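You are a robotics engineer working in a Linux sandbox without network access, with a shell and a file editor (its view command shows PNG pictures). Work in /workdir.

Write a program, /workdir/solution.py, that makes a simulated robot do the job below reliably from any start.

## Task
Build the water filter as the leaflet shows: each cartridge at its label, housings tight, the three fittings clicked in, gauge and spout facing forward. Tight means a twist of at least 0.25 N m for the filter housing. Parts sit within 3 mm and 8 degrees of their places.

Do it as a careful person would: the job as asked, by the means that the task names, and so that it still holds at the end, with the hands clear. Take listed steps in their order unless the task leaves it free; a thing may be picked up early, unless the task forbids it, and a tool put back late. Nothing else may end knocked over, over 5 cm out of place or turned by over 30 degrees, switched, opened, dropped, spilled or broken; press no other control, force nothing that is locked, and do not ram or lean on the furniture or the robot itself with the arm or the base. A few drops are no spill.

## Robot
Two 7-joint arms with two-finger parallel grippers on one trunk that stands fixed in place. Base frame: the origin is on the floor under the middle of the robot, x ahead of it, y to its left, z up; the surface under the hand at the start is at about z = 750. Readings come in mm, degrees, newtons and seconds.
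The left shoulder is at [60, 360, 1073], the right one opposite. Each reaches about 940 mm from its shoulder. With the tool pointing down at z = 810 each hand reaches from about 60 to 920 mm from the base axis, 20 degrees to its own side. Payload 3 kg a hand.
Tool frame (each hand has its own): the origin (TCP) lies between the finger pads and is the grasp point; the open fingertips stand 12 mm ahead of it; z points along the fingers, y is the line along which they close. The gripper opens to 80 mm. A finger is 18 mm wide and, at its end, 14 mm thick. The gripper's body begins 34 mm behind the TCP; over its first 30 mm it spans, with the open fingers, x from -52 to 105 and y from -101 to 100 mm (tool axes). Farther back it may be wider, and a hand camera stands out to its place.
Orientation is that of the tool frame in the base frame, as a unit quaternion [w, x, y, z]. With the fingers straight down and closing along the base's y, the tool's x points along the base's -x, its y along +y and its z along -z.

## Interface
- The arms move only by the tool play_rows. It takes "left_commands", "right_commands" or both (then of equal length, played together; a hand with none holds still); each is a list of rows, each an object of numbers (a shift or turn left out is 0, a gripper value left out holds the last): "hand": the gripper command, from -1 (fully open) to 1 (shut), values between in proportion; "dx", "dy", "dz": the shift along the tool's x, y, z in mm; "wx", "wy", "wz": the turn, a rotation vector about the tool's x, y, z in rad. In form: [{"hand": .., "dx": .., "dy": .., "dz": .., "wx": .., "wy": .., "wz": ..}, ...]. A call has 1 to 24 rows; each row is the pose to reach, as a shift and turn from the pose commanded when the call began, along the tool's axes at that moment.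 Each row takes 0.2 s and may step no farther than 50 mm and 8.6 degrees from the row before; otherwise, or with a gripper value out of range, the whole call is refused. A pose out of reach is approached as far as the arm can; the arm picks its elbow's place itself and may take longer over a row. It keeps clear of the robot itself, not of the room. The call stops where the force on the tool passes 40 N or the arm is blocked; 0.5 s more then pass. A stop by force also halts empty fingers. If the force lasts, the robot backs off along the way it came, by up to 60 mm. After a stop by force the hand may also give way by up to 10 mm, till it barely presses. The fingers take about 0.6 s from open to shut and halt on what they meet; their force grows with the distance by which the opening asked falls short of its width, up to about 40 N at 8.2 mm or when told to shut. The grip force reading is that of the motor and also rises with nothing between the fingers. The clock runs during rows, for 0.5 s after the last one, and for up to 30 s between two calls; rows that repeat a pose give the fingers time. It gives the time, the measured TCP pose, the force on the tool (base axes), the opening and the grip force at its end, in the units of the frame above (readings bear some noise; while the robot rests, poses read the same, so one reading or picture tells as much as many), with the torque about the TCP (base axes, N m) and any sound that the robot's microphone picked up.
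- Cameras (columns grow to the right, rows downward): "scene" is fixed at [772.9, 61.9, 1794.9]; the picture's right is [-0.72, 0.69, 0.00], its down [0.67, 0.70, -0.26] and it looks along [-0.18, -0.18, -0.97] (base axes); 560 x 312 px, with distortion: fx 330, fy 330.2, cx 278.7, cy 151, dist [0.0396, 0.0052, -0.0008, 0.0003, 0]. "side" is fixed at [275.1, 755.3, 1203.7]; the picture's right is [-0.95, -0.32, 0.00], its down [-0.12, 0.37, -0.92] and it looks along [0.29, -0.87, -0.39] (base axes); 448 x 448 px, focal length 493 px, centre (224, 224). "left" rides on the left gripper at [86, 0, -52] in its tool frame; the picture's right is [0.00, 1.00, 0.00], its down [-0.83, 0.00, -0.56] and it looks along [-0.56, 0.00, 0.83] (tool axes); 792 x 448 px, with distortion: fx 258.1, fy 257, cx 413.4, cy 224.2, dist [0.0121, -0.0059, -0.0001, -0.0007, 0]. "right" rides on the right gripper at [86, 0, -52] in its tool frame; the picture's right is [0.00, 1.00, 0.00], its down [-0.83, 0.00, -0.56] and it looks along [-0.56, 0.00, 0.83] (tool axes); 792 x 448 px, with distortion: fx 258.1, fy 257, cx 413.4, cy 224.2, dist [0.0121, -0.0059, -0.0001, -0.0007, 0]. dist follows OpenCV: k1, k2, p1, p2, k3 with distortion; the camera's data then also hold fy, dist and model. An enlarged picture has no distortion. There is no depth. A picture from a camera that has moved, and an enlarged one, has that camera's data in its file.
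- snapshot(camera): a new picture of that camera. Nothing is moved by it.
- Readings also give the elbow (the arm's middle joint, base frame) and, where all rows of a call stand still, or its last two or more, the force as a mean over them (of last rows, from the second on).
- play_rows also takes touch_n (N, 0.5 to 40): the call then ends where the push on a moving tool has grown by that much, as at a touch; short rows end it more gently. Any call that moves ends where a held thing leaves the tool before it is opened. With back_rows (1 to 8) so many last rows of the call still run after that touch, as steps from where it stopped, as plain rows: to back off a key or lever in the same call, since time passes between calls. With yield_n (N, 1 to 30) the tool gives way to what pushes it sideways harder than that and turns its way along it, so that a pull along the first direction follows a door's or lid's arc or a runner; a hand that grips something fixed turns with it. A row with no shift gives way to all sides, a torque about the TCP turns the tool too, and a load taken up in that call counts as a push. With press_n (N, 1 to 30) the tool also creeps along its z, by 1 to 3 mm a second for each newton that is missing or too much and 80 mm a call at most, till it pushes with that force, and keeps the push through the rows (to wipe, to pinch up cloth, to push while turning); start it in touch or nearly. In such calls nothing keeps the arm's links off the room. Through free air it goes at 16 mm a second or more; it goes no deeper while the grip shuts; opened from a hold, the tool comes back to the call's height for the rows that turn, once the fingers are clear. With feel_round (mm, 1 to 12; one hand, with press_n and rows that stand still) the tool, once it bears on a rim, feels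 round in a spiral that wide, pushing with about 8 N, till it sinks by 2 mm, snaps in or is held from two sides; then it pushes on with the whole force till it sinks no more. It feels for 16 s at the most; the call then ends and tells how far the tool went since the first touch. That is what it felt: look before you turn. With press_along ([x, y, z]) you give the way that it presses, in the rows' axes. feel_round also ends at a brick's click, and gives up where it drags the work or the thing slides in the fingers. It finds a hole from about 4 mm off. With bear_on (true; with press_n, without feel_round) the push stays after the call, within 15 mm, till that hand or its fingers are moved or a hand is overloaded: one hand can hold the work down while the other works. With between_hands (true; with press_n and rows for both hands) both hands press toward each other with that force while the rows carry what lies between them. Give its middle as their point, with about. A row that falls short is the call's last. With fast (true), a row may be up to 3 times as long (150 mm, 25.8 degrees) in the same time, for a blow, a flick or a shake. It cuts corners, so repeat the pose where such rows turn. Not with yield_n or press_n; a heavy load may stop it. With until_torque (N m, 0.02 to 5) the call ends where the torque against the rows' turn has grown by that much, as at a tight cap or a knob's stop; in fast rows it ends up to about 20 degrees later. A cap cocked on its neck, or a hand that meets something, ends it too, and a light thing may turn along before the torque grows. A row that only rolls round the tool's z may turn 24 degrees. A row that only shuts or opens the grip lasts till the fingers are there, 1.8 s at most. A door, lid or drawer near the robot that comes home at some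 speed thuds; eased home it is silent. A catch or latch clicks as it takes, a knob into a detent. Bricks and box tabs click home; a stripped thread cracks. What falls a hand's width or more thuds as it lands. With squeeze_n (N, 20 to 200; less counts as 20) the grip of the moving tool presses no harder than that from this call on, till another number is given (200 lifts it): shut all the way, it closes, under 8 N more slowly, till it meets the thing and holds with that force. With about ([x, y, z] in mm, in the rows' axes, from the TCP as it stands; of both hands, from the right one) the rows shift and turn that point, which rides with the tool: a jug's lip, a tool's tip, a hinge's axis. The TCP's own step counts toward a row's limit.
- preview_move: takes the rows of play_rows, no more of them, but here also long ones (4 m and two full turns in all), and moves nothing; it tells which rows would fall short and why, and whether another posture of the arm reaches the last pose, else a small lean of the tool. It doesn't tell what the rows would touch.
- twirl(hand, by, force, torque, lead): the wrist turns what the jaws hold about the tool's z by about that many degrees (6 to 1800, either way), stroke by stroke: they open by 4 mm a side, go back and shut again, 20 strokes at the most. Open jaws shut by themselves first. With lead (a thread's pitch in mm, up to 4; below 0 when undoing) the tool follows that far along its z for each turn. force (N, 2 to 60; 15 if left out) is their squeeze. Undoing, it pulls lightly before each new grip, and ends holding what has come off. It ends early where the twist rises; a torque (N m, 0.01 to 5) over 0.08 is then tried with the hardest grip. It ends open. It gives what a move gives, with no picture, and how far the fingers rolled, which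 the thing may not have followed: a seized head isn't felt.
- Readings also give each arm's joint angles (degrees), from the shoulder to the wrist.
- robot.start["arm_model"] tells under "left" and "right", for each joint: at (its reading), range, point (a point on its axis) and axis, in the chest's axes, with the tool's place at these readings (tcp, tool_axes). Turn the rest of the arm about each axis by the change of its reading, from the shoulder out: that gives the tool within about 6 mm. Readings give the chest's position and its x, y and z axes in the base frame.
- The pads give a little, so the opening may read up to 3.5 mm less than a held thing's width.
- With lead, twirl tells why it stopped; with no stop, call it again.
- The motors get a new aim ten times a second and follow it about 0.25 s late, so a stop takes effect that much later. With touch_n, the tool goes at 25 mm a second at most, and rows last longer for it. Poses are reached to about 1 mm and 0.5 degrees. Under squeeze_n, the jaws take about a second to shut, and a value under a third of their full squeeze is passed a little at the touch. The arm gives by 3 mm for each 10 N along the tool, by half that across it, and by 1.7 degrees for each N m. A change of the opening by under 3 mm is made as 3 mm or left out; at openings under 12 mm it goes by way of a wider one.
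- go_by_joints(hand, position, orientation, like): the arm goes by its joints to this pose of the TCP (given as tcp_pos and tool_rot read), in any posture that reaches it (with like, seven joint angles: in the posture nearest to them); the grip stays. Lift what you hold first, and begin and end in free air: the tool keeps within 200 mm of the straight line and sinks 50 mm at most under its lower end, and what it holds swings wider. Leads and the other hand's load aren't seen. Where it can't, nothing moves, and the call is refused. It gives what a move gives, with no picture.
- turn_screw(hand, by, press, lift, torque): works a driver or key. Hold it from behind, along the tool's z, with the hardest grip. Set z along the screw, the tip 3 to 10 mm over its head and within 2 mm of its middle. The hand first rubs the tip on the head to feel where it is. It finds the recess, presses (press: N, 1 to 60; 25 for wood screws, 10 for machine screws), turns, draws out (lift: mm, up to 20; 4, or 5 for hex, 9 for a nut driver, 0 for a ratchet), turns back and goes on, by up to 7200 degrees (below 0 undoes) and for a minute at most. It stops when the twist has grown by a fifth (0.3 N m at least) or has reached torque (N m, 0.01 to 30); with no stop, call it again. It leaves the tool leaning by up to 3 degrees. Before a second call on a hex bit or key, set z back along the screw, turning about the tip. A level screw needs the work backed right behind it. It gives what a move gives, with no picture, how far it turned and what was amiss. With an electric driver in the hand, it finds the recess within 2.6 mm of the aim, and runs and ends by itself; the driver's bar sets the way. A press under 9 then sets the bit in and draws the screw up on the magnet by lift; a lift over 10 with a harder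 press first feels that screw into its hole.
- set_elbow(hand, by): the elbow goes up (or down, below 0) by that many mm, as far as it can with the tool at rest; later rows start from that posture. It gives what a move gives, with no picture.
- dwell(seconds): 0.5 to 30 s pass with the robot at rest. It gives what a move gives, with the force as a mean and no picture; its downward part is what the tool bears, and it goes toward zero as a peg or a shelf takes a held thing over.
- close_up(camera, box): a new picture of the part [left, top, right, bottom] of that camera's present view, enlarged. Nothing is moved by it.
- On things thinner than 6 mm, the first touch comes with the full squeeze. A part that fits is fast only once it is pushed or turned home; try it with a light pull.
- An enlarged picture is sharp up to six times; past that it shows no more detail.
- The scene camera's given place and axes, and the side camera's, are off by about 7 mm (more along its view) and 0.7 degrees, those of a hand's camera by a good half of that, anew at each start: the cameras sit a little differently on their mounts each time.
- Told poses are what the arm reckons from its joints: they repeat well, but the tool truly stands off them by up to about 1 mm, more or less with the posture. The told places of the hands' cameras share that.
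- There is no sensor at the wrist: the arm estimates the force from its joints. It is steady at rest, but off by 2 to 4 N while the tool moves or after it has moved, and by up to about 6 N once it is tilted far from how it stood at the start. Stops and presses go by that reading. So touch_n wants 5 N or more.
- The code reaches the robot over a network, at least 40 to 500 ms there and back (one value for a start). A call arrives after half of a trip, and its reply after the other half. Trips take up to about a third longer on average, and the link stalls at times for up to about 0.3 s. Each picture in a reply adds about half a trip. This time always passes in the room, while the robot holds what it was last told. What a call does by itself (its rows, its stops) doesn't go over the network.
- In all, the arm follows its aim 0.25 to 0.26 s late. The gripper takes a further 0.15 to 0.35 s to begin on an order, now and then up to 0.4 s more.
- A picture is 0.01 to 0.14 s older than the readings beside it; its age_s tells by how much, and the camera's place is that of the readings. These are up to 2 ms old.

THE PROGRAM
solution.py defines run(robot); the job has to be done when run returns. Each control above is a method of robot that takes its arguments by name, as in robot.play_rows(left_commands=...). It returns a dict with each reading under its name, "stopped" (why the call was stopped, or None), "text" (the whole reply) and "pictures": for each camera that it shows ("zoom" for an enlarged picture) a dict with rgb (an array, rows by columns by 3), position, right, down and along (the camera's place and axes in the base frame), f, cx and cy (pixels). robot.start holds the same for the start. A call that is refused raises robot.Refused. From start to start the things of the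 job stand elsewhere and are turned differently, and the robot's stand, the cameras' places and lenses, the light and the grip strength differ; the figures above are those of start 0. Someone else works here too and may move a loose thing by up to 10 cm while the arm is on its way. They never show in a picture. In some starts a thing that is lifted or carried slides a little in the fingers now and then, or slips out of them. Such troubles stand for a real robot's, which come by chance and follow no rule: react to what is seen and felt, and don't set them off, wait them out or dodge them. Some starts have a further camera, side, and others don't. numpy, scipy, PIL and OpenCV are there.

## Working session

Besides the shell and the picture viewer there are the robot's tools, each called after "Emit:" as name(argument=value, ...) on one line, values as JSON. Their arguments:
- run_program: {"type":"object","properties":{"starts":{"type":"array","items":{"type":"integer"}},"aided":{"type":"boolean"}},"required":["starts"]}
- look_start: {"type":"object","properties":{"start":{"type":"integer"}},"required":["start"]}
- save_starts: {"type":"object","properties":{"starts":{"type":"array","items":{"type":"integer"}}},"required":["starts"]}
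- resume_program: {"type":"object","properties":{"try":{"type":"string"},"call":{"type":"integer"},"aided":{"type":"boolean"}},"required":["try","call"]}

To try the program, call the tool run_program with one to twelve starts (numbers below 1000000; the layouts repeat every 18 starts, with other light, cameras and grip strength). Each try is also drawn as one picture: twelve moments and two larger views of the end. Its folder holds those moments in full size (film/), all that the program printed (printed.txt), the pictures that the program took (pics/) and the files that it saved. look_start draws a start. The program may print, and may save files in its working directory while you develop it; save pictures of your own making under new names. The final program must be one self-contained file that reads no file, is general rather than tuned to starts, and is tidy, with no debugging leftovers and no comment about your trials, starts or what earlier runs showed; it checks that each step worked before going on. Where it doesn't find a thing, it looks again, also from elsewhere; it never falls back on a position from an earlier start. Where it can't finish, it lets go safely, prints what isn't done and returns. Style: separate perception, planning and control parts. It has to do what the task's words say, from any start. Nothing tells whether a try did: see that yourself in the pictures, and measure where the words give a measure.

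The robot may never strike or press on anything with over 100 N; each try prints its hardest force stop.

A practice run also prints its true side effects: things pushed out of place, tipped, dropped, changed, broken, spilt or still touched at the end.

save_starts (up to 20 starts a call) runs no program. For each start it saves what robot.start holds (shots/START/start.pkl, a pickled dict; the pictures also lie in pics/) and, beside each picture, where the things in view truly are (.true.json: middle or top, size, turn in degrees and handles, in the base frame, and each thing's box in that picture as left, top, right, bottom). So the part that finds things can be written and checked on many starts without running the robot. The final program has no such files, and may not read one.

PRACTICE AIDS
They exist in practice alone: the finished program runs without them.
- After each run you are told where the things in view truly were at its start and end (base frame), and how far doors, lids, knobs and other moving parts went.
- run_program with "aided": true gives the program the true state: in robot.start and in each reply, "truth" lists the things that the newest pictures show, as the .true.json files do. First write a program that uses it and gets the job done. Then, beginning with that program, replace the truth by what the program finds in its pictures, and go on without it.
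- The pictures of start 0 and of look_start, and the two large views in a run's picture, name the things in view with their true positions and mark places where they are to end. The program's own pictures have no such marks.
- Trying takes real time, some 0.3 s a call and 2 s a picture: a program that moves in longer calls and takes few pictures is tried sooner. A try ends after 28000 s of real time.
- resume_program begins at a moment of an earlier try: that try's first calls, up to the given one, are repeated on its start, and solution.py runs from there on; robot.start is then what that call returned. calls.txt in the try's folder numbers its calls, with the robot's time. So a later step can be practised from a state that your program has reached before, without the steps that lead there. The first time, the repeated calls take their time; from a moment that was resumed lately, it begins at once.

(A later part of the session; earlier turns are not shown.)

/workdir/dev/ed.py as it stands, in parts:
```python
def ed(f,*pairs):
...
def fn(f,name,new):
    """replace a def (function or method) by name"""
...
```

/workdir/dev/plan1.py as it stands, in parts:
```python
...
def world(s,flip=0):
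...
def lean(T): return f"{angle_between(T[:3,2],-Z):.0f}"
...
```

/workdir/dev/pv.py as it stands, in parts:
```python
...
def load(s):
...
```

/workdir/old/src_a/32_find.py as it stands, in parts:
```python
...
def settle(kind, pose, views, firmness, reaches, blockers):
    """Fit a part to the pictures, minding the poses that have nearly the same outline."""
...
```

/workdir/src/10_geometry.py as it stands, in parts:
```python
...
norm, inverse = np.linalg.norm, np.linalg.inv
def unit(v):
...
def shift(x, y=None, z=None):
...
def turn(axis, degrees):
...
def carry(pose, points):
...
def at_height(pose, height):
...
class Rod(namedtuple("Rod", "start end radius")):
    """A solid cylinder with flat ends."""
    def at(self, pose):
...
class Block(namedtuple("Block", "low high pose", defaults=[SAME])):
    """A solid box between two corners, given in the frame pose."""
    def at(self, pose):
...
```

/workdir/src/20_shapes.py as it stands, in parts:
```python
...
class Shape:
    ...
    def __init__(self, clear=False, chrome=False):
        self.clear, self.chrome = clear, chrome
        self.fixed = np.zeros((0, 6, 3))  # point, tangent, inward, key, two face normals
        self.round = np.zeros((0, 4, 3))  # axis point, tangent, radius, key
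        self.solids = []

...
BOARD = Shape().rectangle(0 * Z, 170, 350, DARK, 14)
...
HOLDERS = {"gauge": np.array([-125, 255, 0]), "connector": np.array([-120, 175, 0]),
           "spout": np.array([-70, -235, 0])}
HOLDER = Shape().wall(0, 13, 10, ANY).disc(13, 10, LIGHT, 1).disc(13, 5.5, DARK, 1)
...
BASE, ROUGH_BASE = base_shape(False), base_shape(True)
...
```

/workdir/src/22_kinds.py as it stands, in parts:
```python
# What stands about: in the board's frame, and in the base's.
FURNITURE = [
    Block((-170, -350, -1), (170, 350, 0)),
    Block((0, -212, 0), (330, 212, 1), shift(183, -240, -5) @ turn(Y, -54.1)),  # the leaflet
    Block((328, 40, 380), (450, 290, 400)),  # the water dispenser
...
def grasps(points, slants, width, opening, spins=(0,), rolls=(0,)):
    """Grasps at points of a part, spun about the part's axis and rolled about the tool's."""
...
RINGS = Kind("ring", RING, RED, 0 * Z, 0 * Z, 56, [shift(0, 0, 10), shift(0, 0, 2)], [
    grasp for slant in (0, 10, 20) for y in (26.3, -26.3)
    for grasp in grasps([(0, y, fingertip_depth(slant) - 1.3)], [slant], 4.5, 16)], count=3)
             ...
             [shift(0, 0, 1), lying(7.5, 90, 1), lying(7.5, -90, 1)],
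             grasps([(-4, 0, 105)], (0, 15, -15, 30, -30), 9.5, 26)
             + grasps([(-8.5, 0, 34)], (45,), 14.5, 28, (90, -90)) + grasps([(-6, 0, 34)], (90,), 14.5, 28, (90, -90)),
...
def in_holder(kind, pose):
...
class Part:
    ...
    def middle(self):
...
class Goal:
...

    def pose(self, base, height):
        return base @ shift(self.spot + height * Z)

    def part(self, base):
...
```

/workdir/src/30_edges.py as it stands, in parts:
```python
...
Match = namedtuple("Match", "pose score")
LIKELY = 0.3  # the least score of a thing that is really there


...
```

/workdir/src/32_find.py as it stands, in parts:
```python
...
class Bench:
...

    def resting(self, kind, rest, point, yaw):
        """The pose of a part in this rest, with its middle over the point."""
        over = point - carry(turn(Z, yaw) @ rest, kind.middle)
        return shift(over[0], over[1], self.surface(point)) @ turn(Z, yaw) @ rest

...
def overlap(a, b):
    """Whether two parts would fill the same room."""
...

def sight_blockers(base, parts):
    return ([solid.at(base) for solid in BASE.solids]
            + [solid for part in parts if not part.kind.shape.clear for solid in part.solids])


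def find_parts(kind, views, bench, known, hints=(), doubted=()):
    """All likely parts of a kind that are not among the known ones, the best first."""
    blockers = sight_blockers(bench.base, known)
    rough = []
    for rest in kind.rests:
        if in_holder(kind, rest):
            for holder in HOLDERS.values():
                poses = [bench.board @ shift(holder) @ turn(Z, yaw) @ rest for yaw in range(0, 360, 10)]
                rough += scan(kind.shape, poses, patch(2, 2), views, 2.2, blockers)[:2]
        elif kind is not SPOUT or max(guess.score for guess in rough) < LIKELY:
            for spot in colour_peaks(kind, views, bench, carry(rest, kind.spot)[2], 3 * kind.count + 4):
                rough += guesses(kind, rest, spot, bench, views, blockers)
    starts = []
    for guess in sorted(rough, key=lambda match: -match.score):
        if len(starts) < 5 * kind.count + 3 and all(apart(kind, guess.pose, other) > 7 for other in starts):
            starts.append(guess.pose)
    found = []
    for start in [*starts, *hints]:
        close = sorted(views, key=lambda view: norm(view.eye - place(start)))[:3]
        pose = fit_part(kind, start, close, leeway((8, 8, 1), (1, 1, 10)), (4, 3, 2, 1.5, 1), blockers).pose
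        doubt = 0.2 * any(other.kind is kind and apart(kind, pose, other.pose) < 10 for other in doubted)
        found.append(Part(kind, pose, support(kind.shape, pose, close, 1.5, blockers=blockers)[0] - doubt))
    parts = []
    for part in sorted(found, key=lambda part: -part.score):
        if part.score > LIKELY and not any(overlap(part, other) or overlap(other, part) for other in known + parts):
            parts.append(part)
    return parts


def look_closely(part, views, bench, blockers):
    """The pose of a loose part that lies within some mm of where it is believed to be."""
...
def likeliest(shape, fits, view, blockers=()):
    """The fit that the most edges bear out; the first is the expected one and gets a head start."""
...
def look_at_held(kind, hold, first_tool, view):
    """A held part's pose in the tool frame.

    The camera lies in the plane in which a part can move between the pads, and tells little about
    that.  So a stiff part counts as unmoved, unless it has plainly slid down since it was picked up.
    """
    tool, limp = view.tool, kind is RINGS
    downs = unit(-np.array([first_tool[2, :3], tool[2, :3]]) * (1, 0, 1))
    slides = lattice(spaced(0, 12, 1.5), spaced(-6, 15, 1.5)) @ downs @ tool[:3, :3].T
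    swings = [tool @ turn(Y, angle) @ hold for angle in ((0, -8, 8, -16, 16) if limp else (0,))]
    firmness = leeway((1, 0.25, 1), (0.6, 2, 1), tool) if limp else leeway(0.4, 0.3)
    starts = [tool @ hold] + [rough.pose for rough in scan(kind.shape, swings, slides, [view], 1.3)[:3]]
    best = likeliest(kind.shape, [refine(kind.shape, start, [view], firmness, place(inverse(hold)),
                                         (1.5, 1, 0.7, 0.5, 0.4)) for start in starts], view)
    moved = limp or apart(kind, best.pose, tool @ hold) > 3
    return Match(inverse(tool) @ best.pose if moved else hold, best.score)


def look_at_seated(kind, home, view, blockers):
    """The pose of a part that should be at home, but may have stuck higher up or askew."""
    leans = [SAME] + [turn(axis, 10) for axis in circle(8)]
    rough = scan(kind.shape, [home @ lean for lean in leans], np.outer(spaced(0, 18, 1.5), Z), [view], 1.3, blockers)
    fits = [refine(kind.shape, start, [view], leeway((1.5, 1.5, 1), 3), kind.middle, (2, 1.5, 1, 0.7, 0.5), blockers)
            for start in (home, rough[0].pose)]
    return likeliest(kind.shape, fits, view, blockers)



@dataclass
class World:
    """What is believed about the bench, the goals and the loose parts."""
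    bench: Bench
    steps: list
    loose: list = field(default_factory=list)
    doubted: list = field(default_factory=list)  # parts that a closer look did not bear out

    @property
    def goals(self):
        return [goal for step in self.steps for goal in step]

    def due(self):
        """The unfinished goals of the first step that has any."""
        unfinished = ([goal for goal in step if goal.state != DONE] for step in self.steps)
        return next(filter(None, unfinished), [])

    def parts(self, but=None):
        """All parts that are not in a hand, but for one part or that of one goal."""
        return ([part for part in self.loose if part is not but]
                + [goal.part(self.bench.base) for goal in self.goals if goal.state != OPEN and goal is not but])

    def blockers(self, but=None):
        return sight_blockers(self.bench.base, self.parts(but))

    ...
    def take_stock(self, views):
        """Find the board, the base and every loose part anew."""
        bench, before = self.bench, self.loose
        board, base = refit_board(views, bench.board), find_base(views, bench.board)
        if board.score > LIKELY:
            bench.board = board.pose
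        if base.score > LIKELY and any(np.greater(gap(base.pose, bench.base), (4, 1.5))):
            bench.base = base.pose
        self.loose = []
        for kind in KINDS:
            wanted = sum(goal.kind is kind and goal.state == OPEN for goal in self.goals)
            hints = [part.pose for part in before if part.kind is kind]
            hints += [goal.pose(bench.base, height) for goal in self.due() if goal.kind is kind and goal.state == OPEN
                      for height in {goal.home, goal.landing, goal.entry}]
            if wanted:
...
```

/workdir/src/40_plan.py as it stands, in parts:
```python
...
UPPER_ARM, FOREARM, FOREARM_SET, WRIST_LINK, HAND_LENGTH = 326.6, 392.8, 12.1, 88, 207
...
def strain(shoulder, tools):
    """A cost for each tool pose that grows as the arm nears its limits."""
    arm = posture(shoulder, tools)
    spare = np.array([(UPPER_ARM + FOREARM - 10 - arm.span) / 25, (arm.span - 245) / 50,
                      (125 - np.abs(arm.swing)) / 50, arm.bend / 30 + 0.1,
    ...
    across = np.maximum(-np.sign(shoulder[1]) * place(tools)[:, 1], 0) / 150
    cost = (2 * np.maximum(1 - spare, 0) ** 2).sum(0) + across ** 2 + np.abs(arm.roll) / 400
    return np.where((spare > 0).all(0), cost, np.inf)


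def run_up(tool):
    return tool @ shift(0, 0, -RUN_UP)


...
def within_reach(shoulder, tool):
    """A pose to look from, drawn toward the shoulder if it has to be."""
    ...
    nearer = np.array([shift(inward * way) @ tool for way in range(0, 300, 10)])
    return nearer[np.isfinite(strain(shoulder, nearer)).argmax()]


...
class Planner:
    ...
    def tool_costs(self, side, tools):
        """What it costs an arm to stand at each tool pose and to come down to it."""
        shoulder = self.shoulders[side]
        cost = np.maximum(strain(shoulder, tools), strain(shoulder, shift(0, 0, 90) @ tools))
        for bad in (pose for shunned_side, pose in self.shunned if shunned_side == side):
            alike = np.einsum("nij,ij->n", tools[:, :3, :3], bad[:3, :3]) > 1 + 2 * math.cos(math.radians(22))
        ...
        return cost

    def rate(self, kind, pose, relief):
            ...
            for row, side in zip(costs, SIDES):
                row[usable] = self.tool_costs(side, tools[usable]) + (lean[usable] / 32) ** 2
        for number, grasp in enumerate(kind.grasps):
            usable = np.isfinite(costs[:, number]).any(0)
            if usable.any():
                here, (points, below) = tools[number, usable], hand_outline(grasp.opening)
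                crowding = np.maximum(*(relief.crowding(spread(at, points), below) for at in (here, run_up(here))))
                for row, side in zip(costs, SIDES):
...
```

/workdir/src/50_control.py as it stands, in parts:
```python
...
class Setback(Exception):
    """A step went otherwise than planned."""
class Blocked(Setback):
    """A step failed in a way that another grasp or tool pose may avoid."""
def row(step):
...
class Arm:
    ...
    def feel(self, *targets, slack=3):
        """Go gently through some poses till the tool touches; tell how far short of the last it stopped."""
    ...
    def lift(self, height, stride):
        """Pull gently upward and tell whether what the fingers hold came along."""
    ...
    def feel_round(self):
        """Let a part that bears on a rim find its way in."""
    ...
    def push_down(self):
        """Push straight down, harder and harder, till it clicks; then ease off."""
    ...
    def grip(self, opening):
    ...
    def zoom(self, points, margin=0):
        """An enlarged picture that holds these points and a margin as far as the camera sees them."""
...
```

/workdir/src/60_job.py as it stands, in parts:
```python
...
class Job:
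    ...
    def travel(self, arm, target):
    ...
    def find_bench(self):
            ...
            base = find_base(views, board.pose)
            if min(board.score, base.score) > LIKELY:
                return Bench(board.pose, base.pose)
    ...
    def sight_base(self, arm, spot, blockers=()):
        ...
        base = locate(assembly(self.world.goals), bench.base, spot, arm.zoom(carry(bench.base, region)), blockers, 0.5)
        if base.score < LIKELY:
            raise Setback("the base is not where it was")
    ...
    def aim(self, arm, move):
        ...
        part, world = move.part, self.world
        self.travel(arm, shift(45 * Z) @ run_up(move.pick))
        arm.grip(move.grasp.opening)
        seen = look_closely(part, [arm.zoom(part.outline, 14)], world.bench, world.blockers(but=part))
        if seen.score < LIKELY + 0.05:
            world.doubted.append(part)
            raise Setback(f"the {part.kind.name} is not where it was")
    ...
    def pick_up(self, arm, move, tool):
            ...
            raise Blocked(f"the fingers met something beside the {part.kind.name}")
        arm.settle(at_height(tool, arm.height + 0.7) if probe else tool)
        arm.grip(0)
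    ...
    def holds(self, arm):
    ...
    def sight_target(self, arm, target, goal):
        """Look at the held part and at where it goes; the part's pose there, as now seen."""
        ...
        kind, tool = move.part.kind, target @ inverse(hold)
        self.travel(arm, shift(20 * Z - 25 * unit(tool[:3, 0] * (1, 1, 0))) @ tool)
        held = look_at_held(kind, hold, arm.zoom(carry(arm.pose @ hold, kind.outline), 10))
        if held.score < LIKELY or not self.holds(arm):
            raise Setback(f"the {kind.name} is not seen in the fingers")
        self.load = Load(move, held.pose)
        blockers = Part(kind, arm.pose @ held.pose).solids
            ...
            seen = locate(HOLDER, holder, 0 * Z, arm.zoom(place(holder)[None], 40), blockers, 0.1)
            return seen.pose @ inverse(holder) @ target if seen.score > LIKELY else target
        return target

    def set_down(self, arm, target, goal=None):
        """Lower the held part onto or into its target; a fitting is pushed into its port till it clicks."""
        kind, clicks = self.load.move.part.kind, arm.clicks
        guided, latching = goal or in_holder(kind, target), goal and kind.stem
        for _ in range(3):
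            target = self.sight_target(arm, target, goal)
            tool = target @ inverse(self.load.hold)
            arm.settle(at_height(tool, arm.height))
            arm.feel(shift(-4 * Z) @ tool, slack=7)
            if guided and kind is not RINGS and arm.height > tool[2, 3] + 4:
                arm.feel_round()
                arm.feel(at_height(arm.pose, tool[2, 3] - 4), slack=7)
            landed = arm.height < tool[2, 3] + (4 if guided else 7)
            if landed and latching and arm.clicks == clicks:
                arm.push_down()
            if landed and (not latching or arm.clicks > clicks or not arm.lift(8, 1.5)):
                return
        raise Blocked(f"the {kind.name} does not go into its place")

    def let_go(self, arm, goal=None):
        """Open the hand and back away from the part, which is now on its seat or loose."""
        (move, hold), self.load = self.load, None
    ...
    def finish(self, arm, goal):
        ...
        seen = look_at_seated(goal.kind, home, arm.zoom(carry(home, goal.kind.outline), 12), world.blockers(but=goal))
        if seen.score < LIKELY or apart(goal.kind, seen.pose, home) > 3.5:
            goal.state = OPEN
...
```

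```bash
cd /workdir/dev; cat > e.py <<'EOF'
from ed import *
ed('20_shapes.py','''        self.clear, self.chrome = clear, chrome
''','''        self.clear, self.chrome = clear, chrome
        self.likely = 0.2 if clear else 0.3  # the least score that it gets where it really is
''')
ed('30_edges.py','''LIKELY = 0.3  # the least score of a thing that is really there
''','')
ed('22_kinds.py','grasps([(-4, 0, 105)], (0, 15, -15, 30, -30), 9.5, 26)','grasps([(-2, 0, 94)], (0, 15, -15, 30), 9.5, 26)',
 '''    def pose(self, base, height):''','''    @property
    def play(self):
        """A part that stops less than this above its landing is past the entry."""
        return min(0.6 * (self.entry - self.landing), 20)

    def pose(self, base, height):''')
ed('32_find.py','tool @ hold) > 3\n','tool @ hold) > 4\n',
 '''def sight_blockers(base, parts):
    return ([solid.at(base) for solid in BASE.solids]
            + [solid for part in parts if not part.kind.shape.clear for solid in part.solids])


''','',
 '''    def resting(self,''','''    def blockers(self, parts):
        """The round things that may hide a part."""
        return ([solid.at(self.base) for solid in BASE.solids]
                + [Rod(spot, spot + 13 * Z, 11).at(self.board) for spot in HOLDERS.values()]
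                + [solid for part in parts if not part.kind.shape.clear for solid in part.solids])

    def has_room_for(self, part):
        """Whether a part would lie in front of the leaflet, whose pictures look like parts."""
        return carry(inverse(self.board @ LEAFLET), part.outline)[:, 0].max() < 12 or part.middle[1] > self.board[1, 3]

    def resting(self,''',
 'blockers = sight_blockers(bench.base, known)','blockers = bench.blockers(known)',
 'return sight_blockers(self.bench.base, self.parts(but))','return self.bench.blockers(self.parts(but))',
 'for guess in rough) < LIKELY','for guess in rough) < kind.shape.likely',
 '''        if part.score > LIKELY and not any(overlap(part, other) or overlap(other, part) for other in known + parts):
''','''        crowded = any(overlap(part, other) or overlap(other, part) for other in known + parts)
        if part.score > kind.shape.likely and bench.has_room_for(part) and not crowded:
''','board.score > LIKELY','board.score > BOARD.likely','base.score > LIKELY','base.score > BASE.likely',
 'return likeliest(kind.shape, fits, view, blockers)\n\n\n\n','return likeliest(kind.shape, fits, view, blockers)\n\n\n')
ed('40_plan.py','''(UPPER_ARM + FOREARM - 10 - arm.span) / 25,''','''(UPPER_ARM + FOREARM - 8 - arm.span) / 40,''',
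 '''    cost = (2 * np.maximum(1 - spare, 0) ** 2).sum(0) +''','''    cost = np.array([4, 2, 2, 2, 2]) @ np.maximum(1 - spare, 0) ** 2 +''',
 '''def run_up(tool):''','''def descent_strain(shoulder, tools):
    """The strain of standing at each tool pose and of coming down to it."""
    return np.maximum(strain(shoulder, tools), strain(shoulder, shift(0, 0, 105) @ tools))


def run_up(tool):''',
 'return nearer[np.isfinite(strain(shoulder, nearer)).argmax()]','''return nearer[np.isfinite(descent_strain(shoulder, nearer)).argmax()]


def beside(shoulder, tool):
    """A pose for a second look at what the tool points at, from the easier side."""
    sides = np.array([tool @ shift(0, aside, 0) for aside in (70, -70)])
    return within_reach(shoulder, sides[descent_strain(shoulder, sides).argmin()])''',
 '''        """What it costs an arm to stand at each tool pose and to come down to it."""
        shoulder = self.shoulders[side]
        cost = np.maximum(strain(shoulder, tools), strain(shoulder, shift(0, 0, 90) @ tools))
''','''        cost = descent_strain(self.shoulders[side], tools)
''',
 '''                row[usable] = self.tool_costs(side, tools[usable]) + (lean[usable] / 32) ** 2
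''','''                row[usable] = self.tool_costs(side, tools[usable]) + (lean[usable] / 32) ** 2
                if kind is RINGS:  # the same hand presses a ring down from over its middle
                    centred = tools[usable]
                    centred[:, :2, 3] = pose[:2, 3]
                    row[usable] += strain(self.shoulders[side], centred)
''')
ed('60_job.py','min(board.score, base.score) > LIKELY','board.score > BOARD.likely and base.score > BASE.likely',
 'if base.score < LIKELY:','if base.score < BASE.likely:',
 '''        self.travel(arm, shift(45 * Z) @ run_up(move.pick))
        arm.grip(move.grasp.opening)
        seen = look_closely(part, [arm.zoom(part.outline, 14)], world.bench, world.blockers(but=part))
        if seen.score < LIKELY + 0.05:
''','''        above, views = shift(45 * Z) @ run_up(move.pick), []
        for tool in (beside(arm.shoulder, above), above):
            self.travel(arm, tool)
            arm.grip(move.grasp.opening)
            views.append(arm.zoom(part.outline, 14))
        seen = look_closely(part, views, world.bench, world.blockers(but=part))
        if seen.score < part.kind.shape.likely:
''',
 'arm.settle(at_height(tool, arm.height + 0.7) if probe else tool)','arm.settle(at_height(tool, arm.height + 0.7 if probe else max(arm.height, tool[2, 3])))',
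 '''        self.travel(arm, shift(20 * Z - 25 * unit(tool[:3, 0] * (1, 1, 0))) @ tool)
        held = look_at_held(kind, hold, arm.zoom(carry(arm.pose @ hold, kind.outline), 10))
        if held.score < LIKELY or not self.holds(arm):
            raise Setback(f"the {kind.name} is not seen in the fingers")
''','''        self.travel(arm, within_reach(arm.shoulder, shift(20 * Z - 25 * unit(tool[:3, 0] * (1, 1, 0))) @ tool))
        if not self.holds(arm):
            raise Setback(f"the {kind.name} is no longer in the fingers")
        held = look_at_held(kind, hold, move.pick, arm.zoom(carry(arm.pose @ hold, kind.outline), 10))
''','seen.score > LIKELY else target','seen.score > HOLDER.likely else target',
 'if seen.score < LIKELY or apart','if seen.score < goal.kind.shape.likely or apart')
fn('60_job.py','set_down','''
    def set_down(self, arm, target, goal=None):
        """Lower the held part onto or into its target; a fitting is pushed into its port till it clicks."""
        kind, clicks = self.load.move.part.kind, arm.clicks
        guided, latching = goal or in_holder(kind, target), goal and kind.stem
        play = goal.play if goal else 6 if guided else 14
        for attempt in range(3):
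            target = self.sight_target(arm, target, goal)
            tool = target @ inverse(self.load.hold)
            arm.settle(at_height(tool, arm.height))
            arm.feel(shift(-6 * Z) @ tool, slack=6 + play / 2)
            if guided and kind is not RINGS and arm.height > tool[2, 3] + (0 if attempt else play):
                arm.feel_round()
                arm.feel(at_height(arm.pose, tool[2, 3] - 6), slack=6 + play / 2)
            landed = arm.height < tool[2, 3] + play
            if landed and latching and arm.clicks == clicks:
                arm.push_down()
            if landed and (not latching or arm.clicks > clicks or not arm.lift(8, 1.5)):
                return
        raise Blocked(f"the {kind.name} does not go into its place")
''')
ed('22_kinds.py','''FURNITURE = [
''','''LEAFLET = shift(183, -240, -5) @ turn(Y, -54.1)  # its x runs up the sheet
FURNITURE = [
''','Block((0, -212, 0), (330, 212, 1), shift(183, -240, -5) @ turn(Y, -54.1)),  # the leaflet','Block((0, -212, 0), (330, 212, 1), LEAFLET),')
ed('32_find.py','''        return carry(inverse(self.board @ LEAFLET), part.outline)[:, 0].max() < 12 or part.middle[1] > self.board[1, 3]
''','''        _, aside, ahead = carry(inverse(self.board @ LEAFLET), part.outline).T
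        return (ahead[np.abs(aside) < 212] > -8).all()
''')
EOF
python e.py; grep -n LIKELY ../src/*; python build.py; cat p3.py | head -30; sed -n 1,109p mock.py | grep -n "look_\|LIKELY"
```

```text
from pv import *
cal=pickle.load(open('cal.pkl','rb')); ims=[]; out={}
for s in STARTS:
    D=load(s); t=time.time()
    sv=[]
    for side in('left','right'):
        p,q=D['start_tool'][side]; T=shift(p); T[:3,:3]=Rotation.from_quat([*q[1:],q[0]]).as_matrix()
        sv.append(View(D['start'][side],T))
    b=find_board(sv); B=find_base(sv,b.pose)
    print(s,'board',place(b.pose)-D['board'],round(heading(b.pose[:3,0]),1),round(b.score,2),'base',place(B.pose)-D['board']-[66,0,26],round(heading(B.pose[:3,0]),1),round(B.score,2),round(time.time()-t,1))
    views=[View(v['pic'],v['tool'],cal[s,v['side']][0]) for v in D['views'] if v['tag']=='survey']
    bench=Bench(shift(D['board']),cal[s,'left'][1]); known=[]; t=time.time()
    for k in KINDS:
        ps=find_parts(k,views,bench,known); known+=ps[:k.count]
        print('  ',k.name[:4],*[f"{p.score:.2f}/{norm(cmp(D,p)[1]):.0f}mm"+("" if p.upright or k is not HOUSINGS else f"/h{heading(p.pose[:3,2]):.0f}v{cmp(D,p)[0]['yaw']:.0f}") for p in ps[:k.count]],'|',*[f'{p.score:.2f}' for p in ps[k.count:k.count+1]],end=';')
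    print(' t',round(time.time()-t,1),[k.name[0] for k in read_labels(views,bench.base)])
    out[s]=[(p.kind.name,p.pose) for p in known]
pickle.dump(out,open('survey.pkl','wb'))
99:      calibrate=lambda *a:(SAME,Match(m.bench.base,1)),read_labels=lambda *a:CARTRIDGES,look_closely=closely,
101:      locate=lambda sh,pose,*a:Match(pose,bad()),look_at_held=lambda kind,hold,v:Match(hold,bad()),
102:      look_at_seated=lambda kind,home,*a:Match(near(kind,home).pose,bad()))
```

```bash
cd /workdir/dev; sed -i 's/look_at_held=lambda kind,hold,v:/look_at_held=lambda kind,hold,t,v:/' mock.py; timeout 550 python mock.py 1 0 6 8 4 2>&1 | tail -12 | cut -c1-250; python build.py tmax=2000 setbacks=6
```

```text
The water filter is built.
6 t972 calls397 pics106 cpu44 [1090, 1090, 1090] 3
The water filter is built.
8 t939 calls397 pics113 cpu53 [1090, 1090, 1090] 3
The water filter is built.
4 t1104 calls440 pics113 cpu49 [1090, 1090, 1090] 3
```

Emit:
run_program(starts=[46,49,50,51,52,53], aided=true)

```text
start 46: the program ran to its end; ended at 1507 s after 709 calls; force stops 0; side effects: filter gauge on the floor; filter gauge broken; picture: runs/023_start46/film.png
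truly, at the start (base frame, mm): sealing ring middle [595.0, 50.0, 765.0], turned -90.0 degrees; sediment cartridge middle [872.0, 114.0, 791.0], turned -90.0 degrees; end cap middle [759.0, 264.0, 761.0], turned 24.0 degrees; sealing ring middle [595.0, -35.0, 765.0], turned -90.0 degrees; carbon cartridge middle [720.0, 198.0, 793.0], turned -2.0 degrees; end cap middle [639.0, 246.0, 761.0], turned 13.0 degrees; sealing ring middle [595.0, -120.0, 765.0], turned -90.0 degrees; mineral cartridge middle [826.0, 263.0, 793.0], turned 172.0 degrees; end cap middle [536.0, 183.0, 761.0], turned -1.0 degrees; filter housing middle [800.0, -250.0, 802.0], turned -90.0 degrees; filter housing middle [800.0, -335.0, 802.0], turned -90.0 degrees; filter housing middle [713.0, -308.0, 783.0], turned -133.0 degrees; hose connector middle [544.0, -10.0, 763.0], turned -49.0 degrees; pressure gauge middle [559.0, 257.0, 763.0], turned -141.0 degrees; spout middle [592.0, -270.0, 815.0], turned -90.0 degrees; filter base middle [741.0, -35.0, 783.0], turned -90.0 degrees
truly, at the end (base frame, mm): sealing ring middle [758.0, 48.0, 783.0], turned -79.0 degrees; sediment cartridge middle [758.0, 49.0, 833.0], turned 119.0 degrees; end cap middle [758.0, -35.0, 868.0], turned -27.0 degrees; sealing ring middle [758.0, -35.0, 783.0], turned -117.0 degrees; carbon cartridge middle [758.0, -35.0, 833.0], turned -106.0 degrees; end cap middle [757.0, 49.0, 868.0], turned -27.0 degrees; sealing ring middle [758.0, -120.0, 783.0], turned -96.0 degrees; mineral cartridge middle [758.0, -120.0, 833.0], turned -147.0 degrees; end cap middle [758.0, -120.0, 868.0], turned -53.0 degrees; filter housing middle [758.0, 49.0, 833.0], turned -98.0 degrees; filter housing middle [758.0,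 -36.0, 833.0], turned -45.0 degrees; filter housing middle [758.0, -121.0, 833.0], turned -64.0 degrees; hose connector middle [724.0, 104.0, 805.0], turned 122.0 degrees; pressure gauge middle [357.0, 103.0, 8.0], turned -152.0 degrees; spout middle [593.0, -270.0, 815.0], turned -90.0 degrees
truly, parts that move: red hot water paddle turns from 0 (shut) to 20 (open) degrees: -0 at the start, -0 to -0 on the way, -0 at the end; blue cold water paddle turns from 0 (shut) to 20 (open) degrees: -0 at the start, -0 to -0 on the way, -0 at the end
#143 t268 Setback: the carbon is not where it was.
#574 t1130 Setback: no gauge is seen where a hand can take it.
#604 t1194 Setback: no gauge is seen where a hand can take it.
#661 t1365 Setback: a part slipped out of the fingers.
#675 t1390 Setback: no gauge is seen where a hand can take it.
#695 t1462 Setback: the gauge is not where it was.
#708 t1484 Setback: no gauge is seen where a hand can take it.
#709 t1506 Not done: gauge, spout.
calls 709 pics 149 t 1506 cpu 301

start 49: the program ran to its end; ended at 1152 s after 628 calls; force stops 1, the hardest at 40 N; side effects: none; picture: runs/023_start49/film.png
truly, at the start (base frame, mm): sealing ring middle [495.0, 150.0, 765.0], turned -90.0 degrees; sediment cartridge middle [770.0, 275.0, 792.0], turned -78.0 degrees; end cap middle [604.0, 362.0, 761.0], turned 0.0 degrees; sealing ring middle [495.0, 65.0, 765.0], turned -90.0 degrees; carbon cartridge middle [598.0, 274.0, 793.0], turned -113.0 degrees; end cap middle [545.0, 365.0, 761.0], turned -90.0 degrees; sealing ring middle [495.0, -20.0, 765.0], turned -90.0 degrees; mineral cartridge middle [727.0, 368.0, 793.0], turned -65.0 degrees; end cap middle [528.0, 296.0, 761.0], turned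 5.0 degrees; filter housing middle [700.0, -150.0, 802.0], turned -90.0 degrees; filter housing middle [715.0, -218.0, 783.0], turned -179.0 degrees; filter housing middle [620.0, -192.0, 802.0], turned -90.0 degrees; hose connector middle [436.0, 219.0, 763.0], turned -45.0 degrees; pressure gauge middle [465.0, 320.0, 787.0], turned -90.0 degrees; spout middle [492.0, -170.0, 815.0], turned -90.0 degrees; filter kit board middle [590.0, 65.0, 759.0], turned -90.0 degrees
truly, at the end (base frame, mm): sealing ring middle [656.0, -21.0, 783.0], turned -109.0 degrees; sediment cartridge middle [656.0, 149.0, 833.0], turned -122.0 degrees; end cap middle [655.0, -21.0, 868.0], turned -41.0 degrees; sealing ring middle [657.0, 149.0, 783.0], turned -76.0 degrees; carbon cartridge middle [656.0, 64.0, 833.0], turned -143.0 degrees; end cap middle [656.0, 64.0, 868.0], turned 159.0 degrees; sealing ring middle [657.0, 64.0, 783.0], turned -77.0 degrees; mineral cartridge middle [656.0, -20.0, 833.0], turned -95.0 degrees; end cap middle [656.0, 149.0, 868.0], turned -46.0 degrees; filter housing middle [656.0, 149.0, 833.0], turned -111.0 degrees; filter housing middle [656.0, -21.0, 833.0], turned 87.0 degrees; filter housing middle [656.0, 64.0, 833.0], turned -81.0 degrees; hose connector middle [622.0, 204.0, 805.0], turned 98.0 degrees; pressure gauge middle [676.0, 204.0, 813.0], turned -90.0 degrees; spout middle [596.0, -75.0, 842.0], turned -91.0 degrees; spray bottle trigger middle [681.0, -557.0, 975.0], turned to -0.0 degrees (shut 0.0, open 20.0)
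truly, parts that move: spray bottle trigger turns from 0 (shut) to 20 (open) degrees: -0 at the start, -0 to -0 on the way, -0 at the end; red hot water paddle turns from 0 (shut) to 20 (open) degrees: -0 at the start, -0 to -0 on the way, -0 at the end
#152 t253 Setback: no sediment is seen where a hand can take it.
#315 t555 Setback: a part slipped out of the fingers.
#628 t1152 The water filter is built.
calls 628 pics 126 t 1152 cpu 179

start 50: the program ran to its end; ended at 1355 s after 656 calls; force stops 0; side effects: none; picture: runs/023_start50/film.png
truly, at the start (base frame, mm): sealing ring middle [495.0, 100.0, 765.0], turned -90.0 degrees; sediment cartridge middle [877.0, 142.0, 788.0], turned -54.0 degrees; end cap middle [625.0, 310.0, 761.0], turned -90.0 degrees; sealing ring middle [495.0, 15.0, 765.0], turned -90.0 degrees; carbon cartridge middle [630.0, 230.0, 793.0], turned -90.0 degrees; end cap middle [545.0, 315.0, 761.0], turned -90.0 degrees; sealing ring middle [495.0, -70.0, 765.0], turned -90.0 degrees; mineral cartridge middle [710.0, 310.0, 793.0], turned -90.0 degrees; end cap middle [545.0, 230.0, 761.0], turned -90.0 degrees; filter housing middle [700.0, -200.0, 802.0], turned -90.0 degrees; filter housing middle [731.0, -281.0, 783.0], turned -118.0 degrees; filter housing middle [620.0, -242.0, 802.0], turned -90.0 degrees; hose connector middle [503.0, 157.0, 763.0], turned 51.0 degrees; pressure gauge middle [472.0, 301.0, 763.0], turned 54.0 degrees; spout middle [492.0, -220.0, 815.0], turned -90.0 degrees; spray bottle trigger middle [680.0, -608.0, 975.0], turned to -0.0 degrees (shut 0.0, open 20.0)
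truly, at the end (base frame, mm): sealing ring middle [660.0, -72.0, 783.0], turned -32.0 degrees; sediment cartridge middle [660.0, 99.0, 833.0], turned -113.0 degrees; end cap middle [659.0, -71.0, 868.0], turned -92.0 degrees; sealing ring middle [660.0, 99.0, 783.0], turned -71.0 degrees; carbon cartridge middle [659.0, 14.0, 833.0], turned -120.0 degrees; end cap middle [660.0, 98.0, 868.0], turned -130.0 degrees; sealing ring middle [659.0, 15.0, 783.0], turned -97.0 degrees; mineral cartridge middle [659.0, -70.0, 833.0], turned -130.0 degrees; end cap middle [659.0, 14.0, 868.0], turned -79.0 degrees; filter housing middle [659.0, 99.0, 833.0], turned -39.0 degrees; filter housing middle [659.0, -71.0, 833.0], turned -48.0 degrees; filter housing middle [659.0, 14.0, 833.0], turned -68.0 degrees; hose connector middle [625.0, 154.0, 805.0], turned 122.0 degrees; pressure gauge middle [679.0, 154.0, 813.0], turned -90.0 degrees; spout middle [599.0, -126.0, 842.0], turned -89.0 degrees; spray bottle trigger middle [680.0, -608.0, 975.0], turned to -0.0 degrees (shut 0.0, open 20.0)
truly, parts that move: spray bottle trigger turns from 0 (shut) to 20 (open) degrees: -0 at the start, -0 to -0 on the way, -0 at the end; red hot water paddle turns from 0 (shut) to 20 (open) degrees: -0 at the start, -0 to -0 on the way, -0 at the end; blue cold water paddle turns from 0 (shut) to 20 (open) degrees: -0 at the start, -0 to -0 on the way, -0 at the end
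#155 t288 Setback: no sediment is seen where a hand can take it.
#201 t396 Setback: the fingers did not close on the cap.
#533 t1076 Setback: no gauge is seen where a hand can take it.
#546 t1098 Setback: no gauge is seen where a hand can take it.
#656 t1355 The water filter is built.
calls 656 pics 133 t 1355 cpu 218

start 51: the program ran to its end; ended at 1325 s after 631 calls; force stops 1, the hardest at 40 N; side effects: none; picture: runs/023_start51/film.png
truly, at the start (base frame, mm): sealing ring middle [495.0, 50.0, 765.0], turned -90.0 degrees; sediment cartridge middle [779.0, 230.0, 790.0], turned -123.0 degrees; end cap middle [625.0, 260.0, 761.0], turned -90.0 degrees; sealing ring middle [495.0, -35.0, 765.0], turned -90.0 degrees; carbon cartridge middle [630.0, 180.0, 793.0], turned -90.0 degrees; end cap middle [545.0, 265.0, 761.0], turned -90.0 degrees; sealing ring middle [495.0, -120.0, 765.0], turned -90.0 degrees; mineral cartridge middle [692.0, 264.0, 793.0], turned -72.0 degrees; end cap middle [474.0, 188.0, 761.0], turned -2.0 degrees; filter housing middle [723.0, -266.0, 783.0], turned -163.0 degrees; filter housing middle [699.0, -366.0, 783.0], turned 180.0 degrees; filter housing middle [620.0, -292.0, 802.0], turned -90.0 degrees; hose connector middle [443.0, -158.0, 763.0], turned 30.0 degrees; pressure gauge middle [465.0, 264.0, 763.0], turned 16.0 degrees; spout middle [492.0, -270.0, 815.0], turned -90.0 degrees; filter base middle [641.0, -35.0, 783.0], turned -90.0 degrees
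truly, at the end (base frame, mm): sealing ring middle [659.0, 50.0, 783.0], turned -85.0 degrees; sediment cartridge middle [659.0, 49.0, 833.0], turned -163.0 degrees; end cap middle [658.0, -120.0, 868.0], turned -90.0 degrees; sealing ring middle [659.0, -36.0, 783.0], turned -102.0 degrees; carbon cartridge middle [658.0, -36.0, 833.0], turned -110.0 degrees; end cap middle [658.0, 49.0, 868.0], turned -78.0 degrees; sealing ring middle [659.0, -120.0, 783.0], turned -108.0 degrees; mineral cartridge middle [658.0, -121.0, 833.0], turned -102.0 degrees; end cap middle [658.0, -36.0, 868.0], turned 8.0 degrees; filter housing middle [658.0, -120.0, 833.0], turned -61.0 degrees; filter housing middle [658.0, -35.0, 833.0], turned -69.0 degrees; filter housing middle [659.0, 50.0, 833.0], turned -59.0 degrees; hose connector middle [625.0, 105.0, 805.0], turned 161.0 degrees; pressure gauge middle [679.0, 105.0, 813.0], turned -91.0 degrees; spout middle [598.0, -179.0, 842.0], turned -82.0 degrees; spray bottle trigger middle [681.0, -657.0, 975.0], turned to -0.0 degrees (shut 0.0, open 20.0)
truly, parts that move: red hot water paddle turns from 0 (shut) to 20 (open) degrees: -0 at the start, -0 to -0 on the way, -0 at the end; spray bottle trigger turns from 0 (shut) to 20 (open) degrees: -0 at the start, -0 to -0 on the way, -0 at the end
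#165 t326 Setback: a part slipped out of the fingers.
#631 t1324 The water filter is built.
calls 631 pics 120 t 1324 cpu 144

start 52: the program ran to its end; ended at 1370 s after 636 calls; force stops 0; side effects: none; picture: runs/023_start52/film.png
truly, at the start (base frame, mm): sealing ring middle [495.0, 200.0, 765.0], turned -90.0 degrees; sediment cartridge middle [754.0, 239.0, 793.0], turned -148.0 degrees; end cap middle [647.0, 420.0, 761.0], turned -64.0 degrees; sealing ring middle [495.0, 115.0, 765.0], turned -90.0 degrees; carbon cartridge middle [630.0, 330.0, 793.0], turned -90.0 degrees; end cap middle [529.0, 406.0, 761.0], turned -42.0 degrees; sealing ring middle [495.0, 30.0, 765.0], turned -90.0 degrees; mineral cartridge middle [710.0, 410.0, 793.0], turned -90.0 degrees; end cap middle [530.0, 299.0, 761.0], turned 150.0 degrees; filter housing middle [700.0, -100.0, 802.0], turned -90.0 degrees; filter housing middle [727.0, -219.0, 782.0], turned -89.0 degrees; filter housing middle [620.0, -142.0, 802.0], turned -90.0 degrees; hose connector middle [438.0, 282.0, 763.0], turned 85.0 degrees; pressure gauge middle [456.0, 423.0, 763.0], turned 160.0 degrees; spout middle [492.0, -120.0, 815.0], turned -90.0 degrees; leaflet middle [870.0, -125.0, 883.0], turned -90.0 degrees
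truly, at the end (base frame, mm): sealing ring middle [658.0, 31.0, 783.0], turned -100.0 degrees; sediment cartridge middle [658.0, 200.0, 833.0], turned -177.0 degrees; end cap middle [657.0, 116.0, 868.0], turned -124.0 degrees; sealing ring middle [658.0, 115.0, 783.0], turned -83.0 degrees; carbon cartridge middle [657.0, 116.0, 833.0], turned -130.0 degrees; end cap middle [658.0, 200.0, 868.0], turned -102.0 degrees; sealing ring middle [657.0, 201.0, 783.0], turned -66.0 degrees; mineral cartridge middle [657.0, 30.0, 833.0], turned -120.0 degrees; end cap middle [657.0, 30.0, 868.0], turned 120.0 degrees; filter housing middle [658.0, 200.0, 833.0], turned -108.0 degrees; filter housing middle [658.0, 115.0, 833.0], turned -51.0 degrees; filter housing middle [658.0, 30.0, 833.0], turned 145.0 degrees; hose connector middle [623.0, 255.0, 805.0], turned 131.0 degrees; pressure gauge middle [677.0, 255.0, 813.0], turned -90.0 degrees; spout middle [597.0, -25.0, 842.0], turned -90.0 degrees; spray bottle trigger middle [680.0, -508.0, 975.0], turned to -0.0 degrees (shut 0.0, open 20.0)
truly, parts that move: spray bottle trigger turns from 0 (shut) to 20 (open) degrees: -0 at the start, -0 to -0 on the way, -0 at the end; red hot water paddle turns from 0 (shut) to 20 (open) degrees: -0 at the start, -0 to -0 on the way, -0 at the end; blue cold water paddle turns from 0 (shut) to 20 (open) degrees: -0 at the start, -0 to -0 on the way, -0 at the end
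#388 t817 Setback: no housing is seen where a hand can take it.
#636 t1370 The water filter is built.
calls 636 pics 122 t 1370 cpu 143

start 53: the program ran to its end; ended at 1229 s after 615 calls; force stops 0; side effects: none; picture: runs/023_start53/film.png
truly, at the start (base frame, mm): sealing ring middle [495.0, 150.0, 765.0], turned -90.0 degrees; sediment cartridge middle [854.0, 179.0, 788.0], turned 159.0 degrees; end cap middle [625.0, 343.0, 761.0], turned -118.0 degrees; sealing ring middle [495.0, 65.0, 765.0], turned -90.0 degrees; carbon cartridge middle [630.0, 280.0, 793.0], turned -90.0 degrees; end cap middle [545.0, 365.0, 761.0], turned -90.0 degrees; sealing ring middle [495.0, -20.0, 765.0], turned -90.0 degrees; mineral cartridge middle [710.0, 360.0, 793.0], turned -90.0 degrees; end cap middle [545.0, 280.0, 761.0], turned -90.0 degrees; filter housing middle [700.0, -150.0, 802.0], turned -90.0 degrees; filter housing middle [700.0, -235.0, 802.0], turned -90.0 degrees; filter housing middle [620.0, -192.0, 802.0], turned -90.0 degrees; hose connector middle [494.0, 371.0, 763.0], turned 62.0 degrees; pressure gauge middle [447.0, 305.0, 763.0], turned 1.0 degrees; spout middle [492.0, -170.0, 815.0], turned -90.0 degrees; filter kit board middle [590.0, 65.0, 759.0], turned -90.0 degrees
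truly, at the end (base frame, mm): sealing ring middle [659.0, -20.0, 783.0], turned -89.0 degrees; sediment cartridge middle [660.0, 150.0, 833.0], turned 77.0 degrees; end cap middle [659.0, -19.0, 868.0], turned -161.0 degrees; sealing ring middle [660.0, 151.0, 783.0], turned -74.0 degrees; carbon cartridge middle [660.0, 65.0, 833.0], turned -138.0 degrees; end cap middle [660.0, 150.0, 868.0], turned -141.0 degrees; sealing ring middle [659.0, 65.0, 783.0], turned -81.0 degrees; mineral cartridge middle [659.0, -19.0, 833.0], turned -120.0 degrees; end cap middle [660.0, 65.0, 868.0], turned -84.0 degrees; filter housing middle [659.0, 65.0, 833.0], turned -100.0 degrees; filter housing middle [660.0, 150.0, 833.0], turned -160.0 degrees; filter housing middle [659.0, -20.0, 833.0], turned -70.0 degrees; hose connector middle [626.0, 205.0, 805.0], turned 98.0 degrees; pressure gauge middle [680.0, 205.0, 813.0], turned -90.0 degrees; spout middle [599.0, -74.0, 842.0], turned -90.0 degrees; spray bottle trigger middle [680.0, -558.0, 975.0], turned to -0.0 degrees (shut 0.0, open 20.0)
truly, parts that move: spray bottle trigger turns from 0 (shut) to 20 (open) degrees: -0 at the start, -0 to -0 on the way, -0 at the end; red hot water paddle turns from 0 (shut) to 20 (open) degrees: -0 at the start, -0 to -0 on the way, -0 at the end; blue cold water paddle turns from 0 (shut) to 20 (open) degrees: -0 at the start, -0 to -0 on the way, -0 at the end
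#142 t257 Setback: a part slipped out of the fingers.
#188 t364 Setback: a part slipped out of the fingers.
#202 t385 Setback: no sediment is seen where a hand can take it.
#214 t432 Setback: no sediment is seen where a hand can take it.
#615 t1228 The water filter is built.
calls 615 pics 126 t 1228 cpu 212
```

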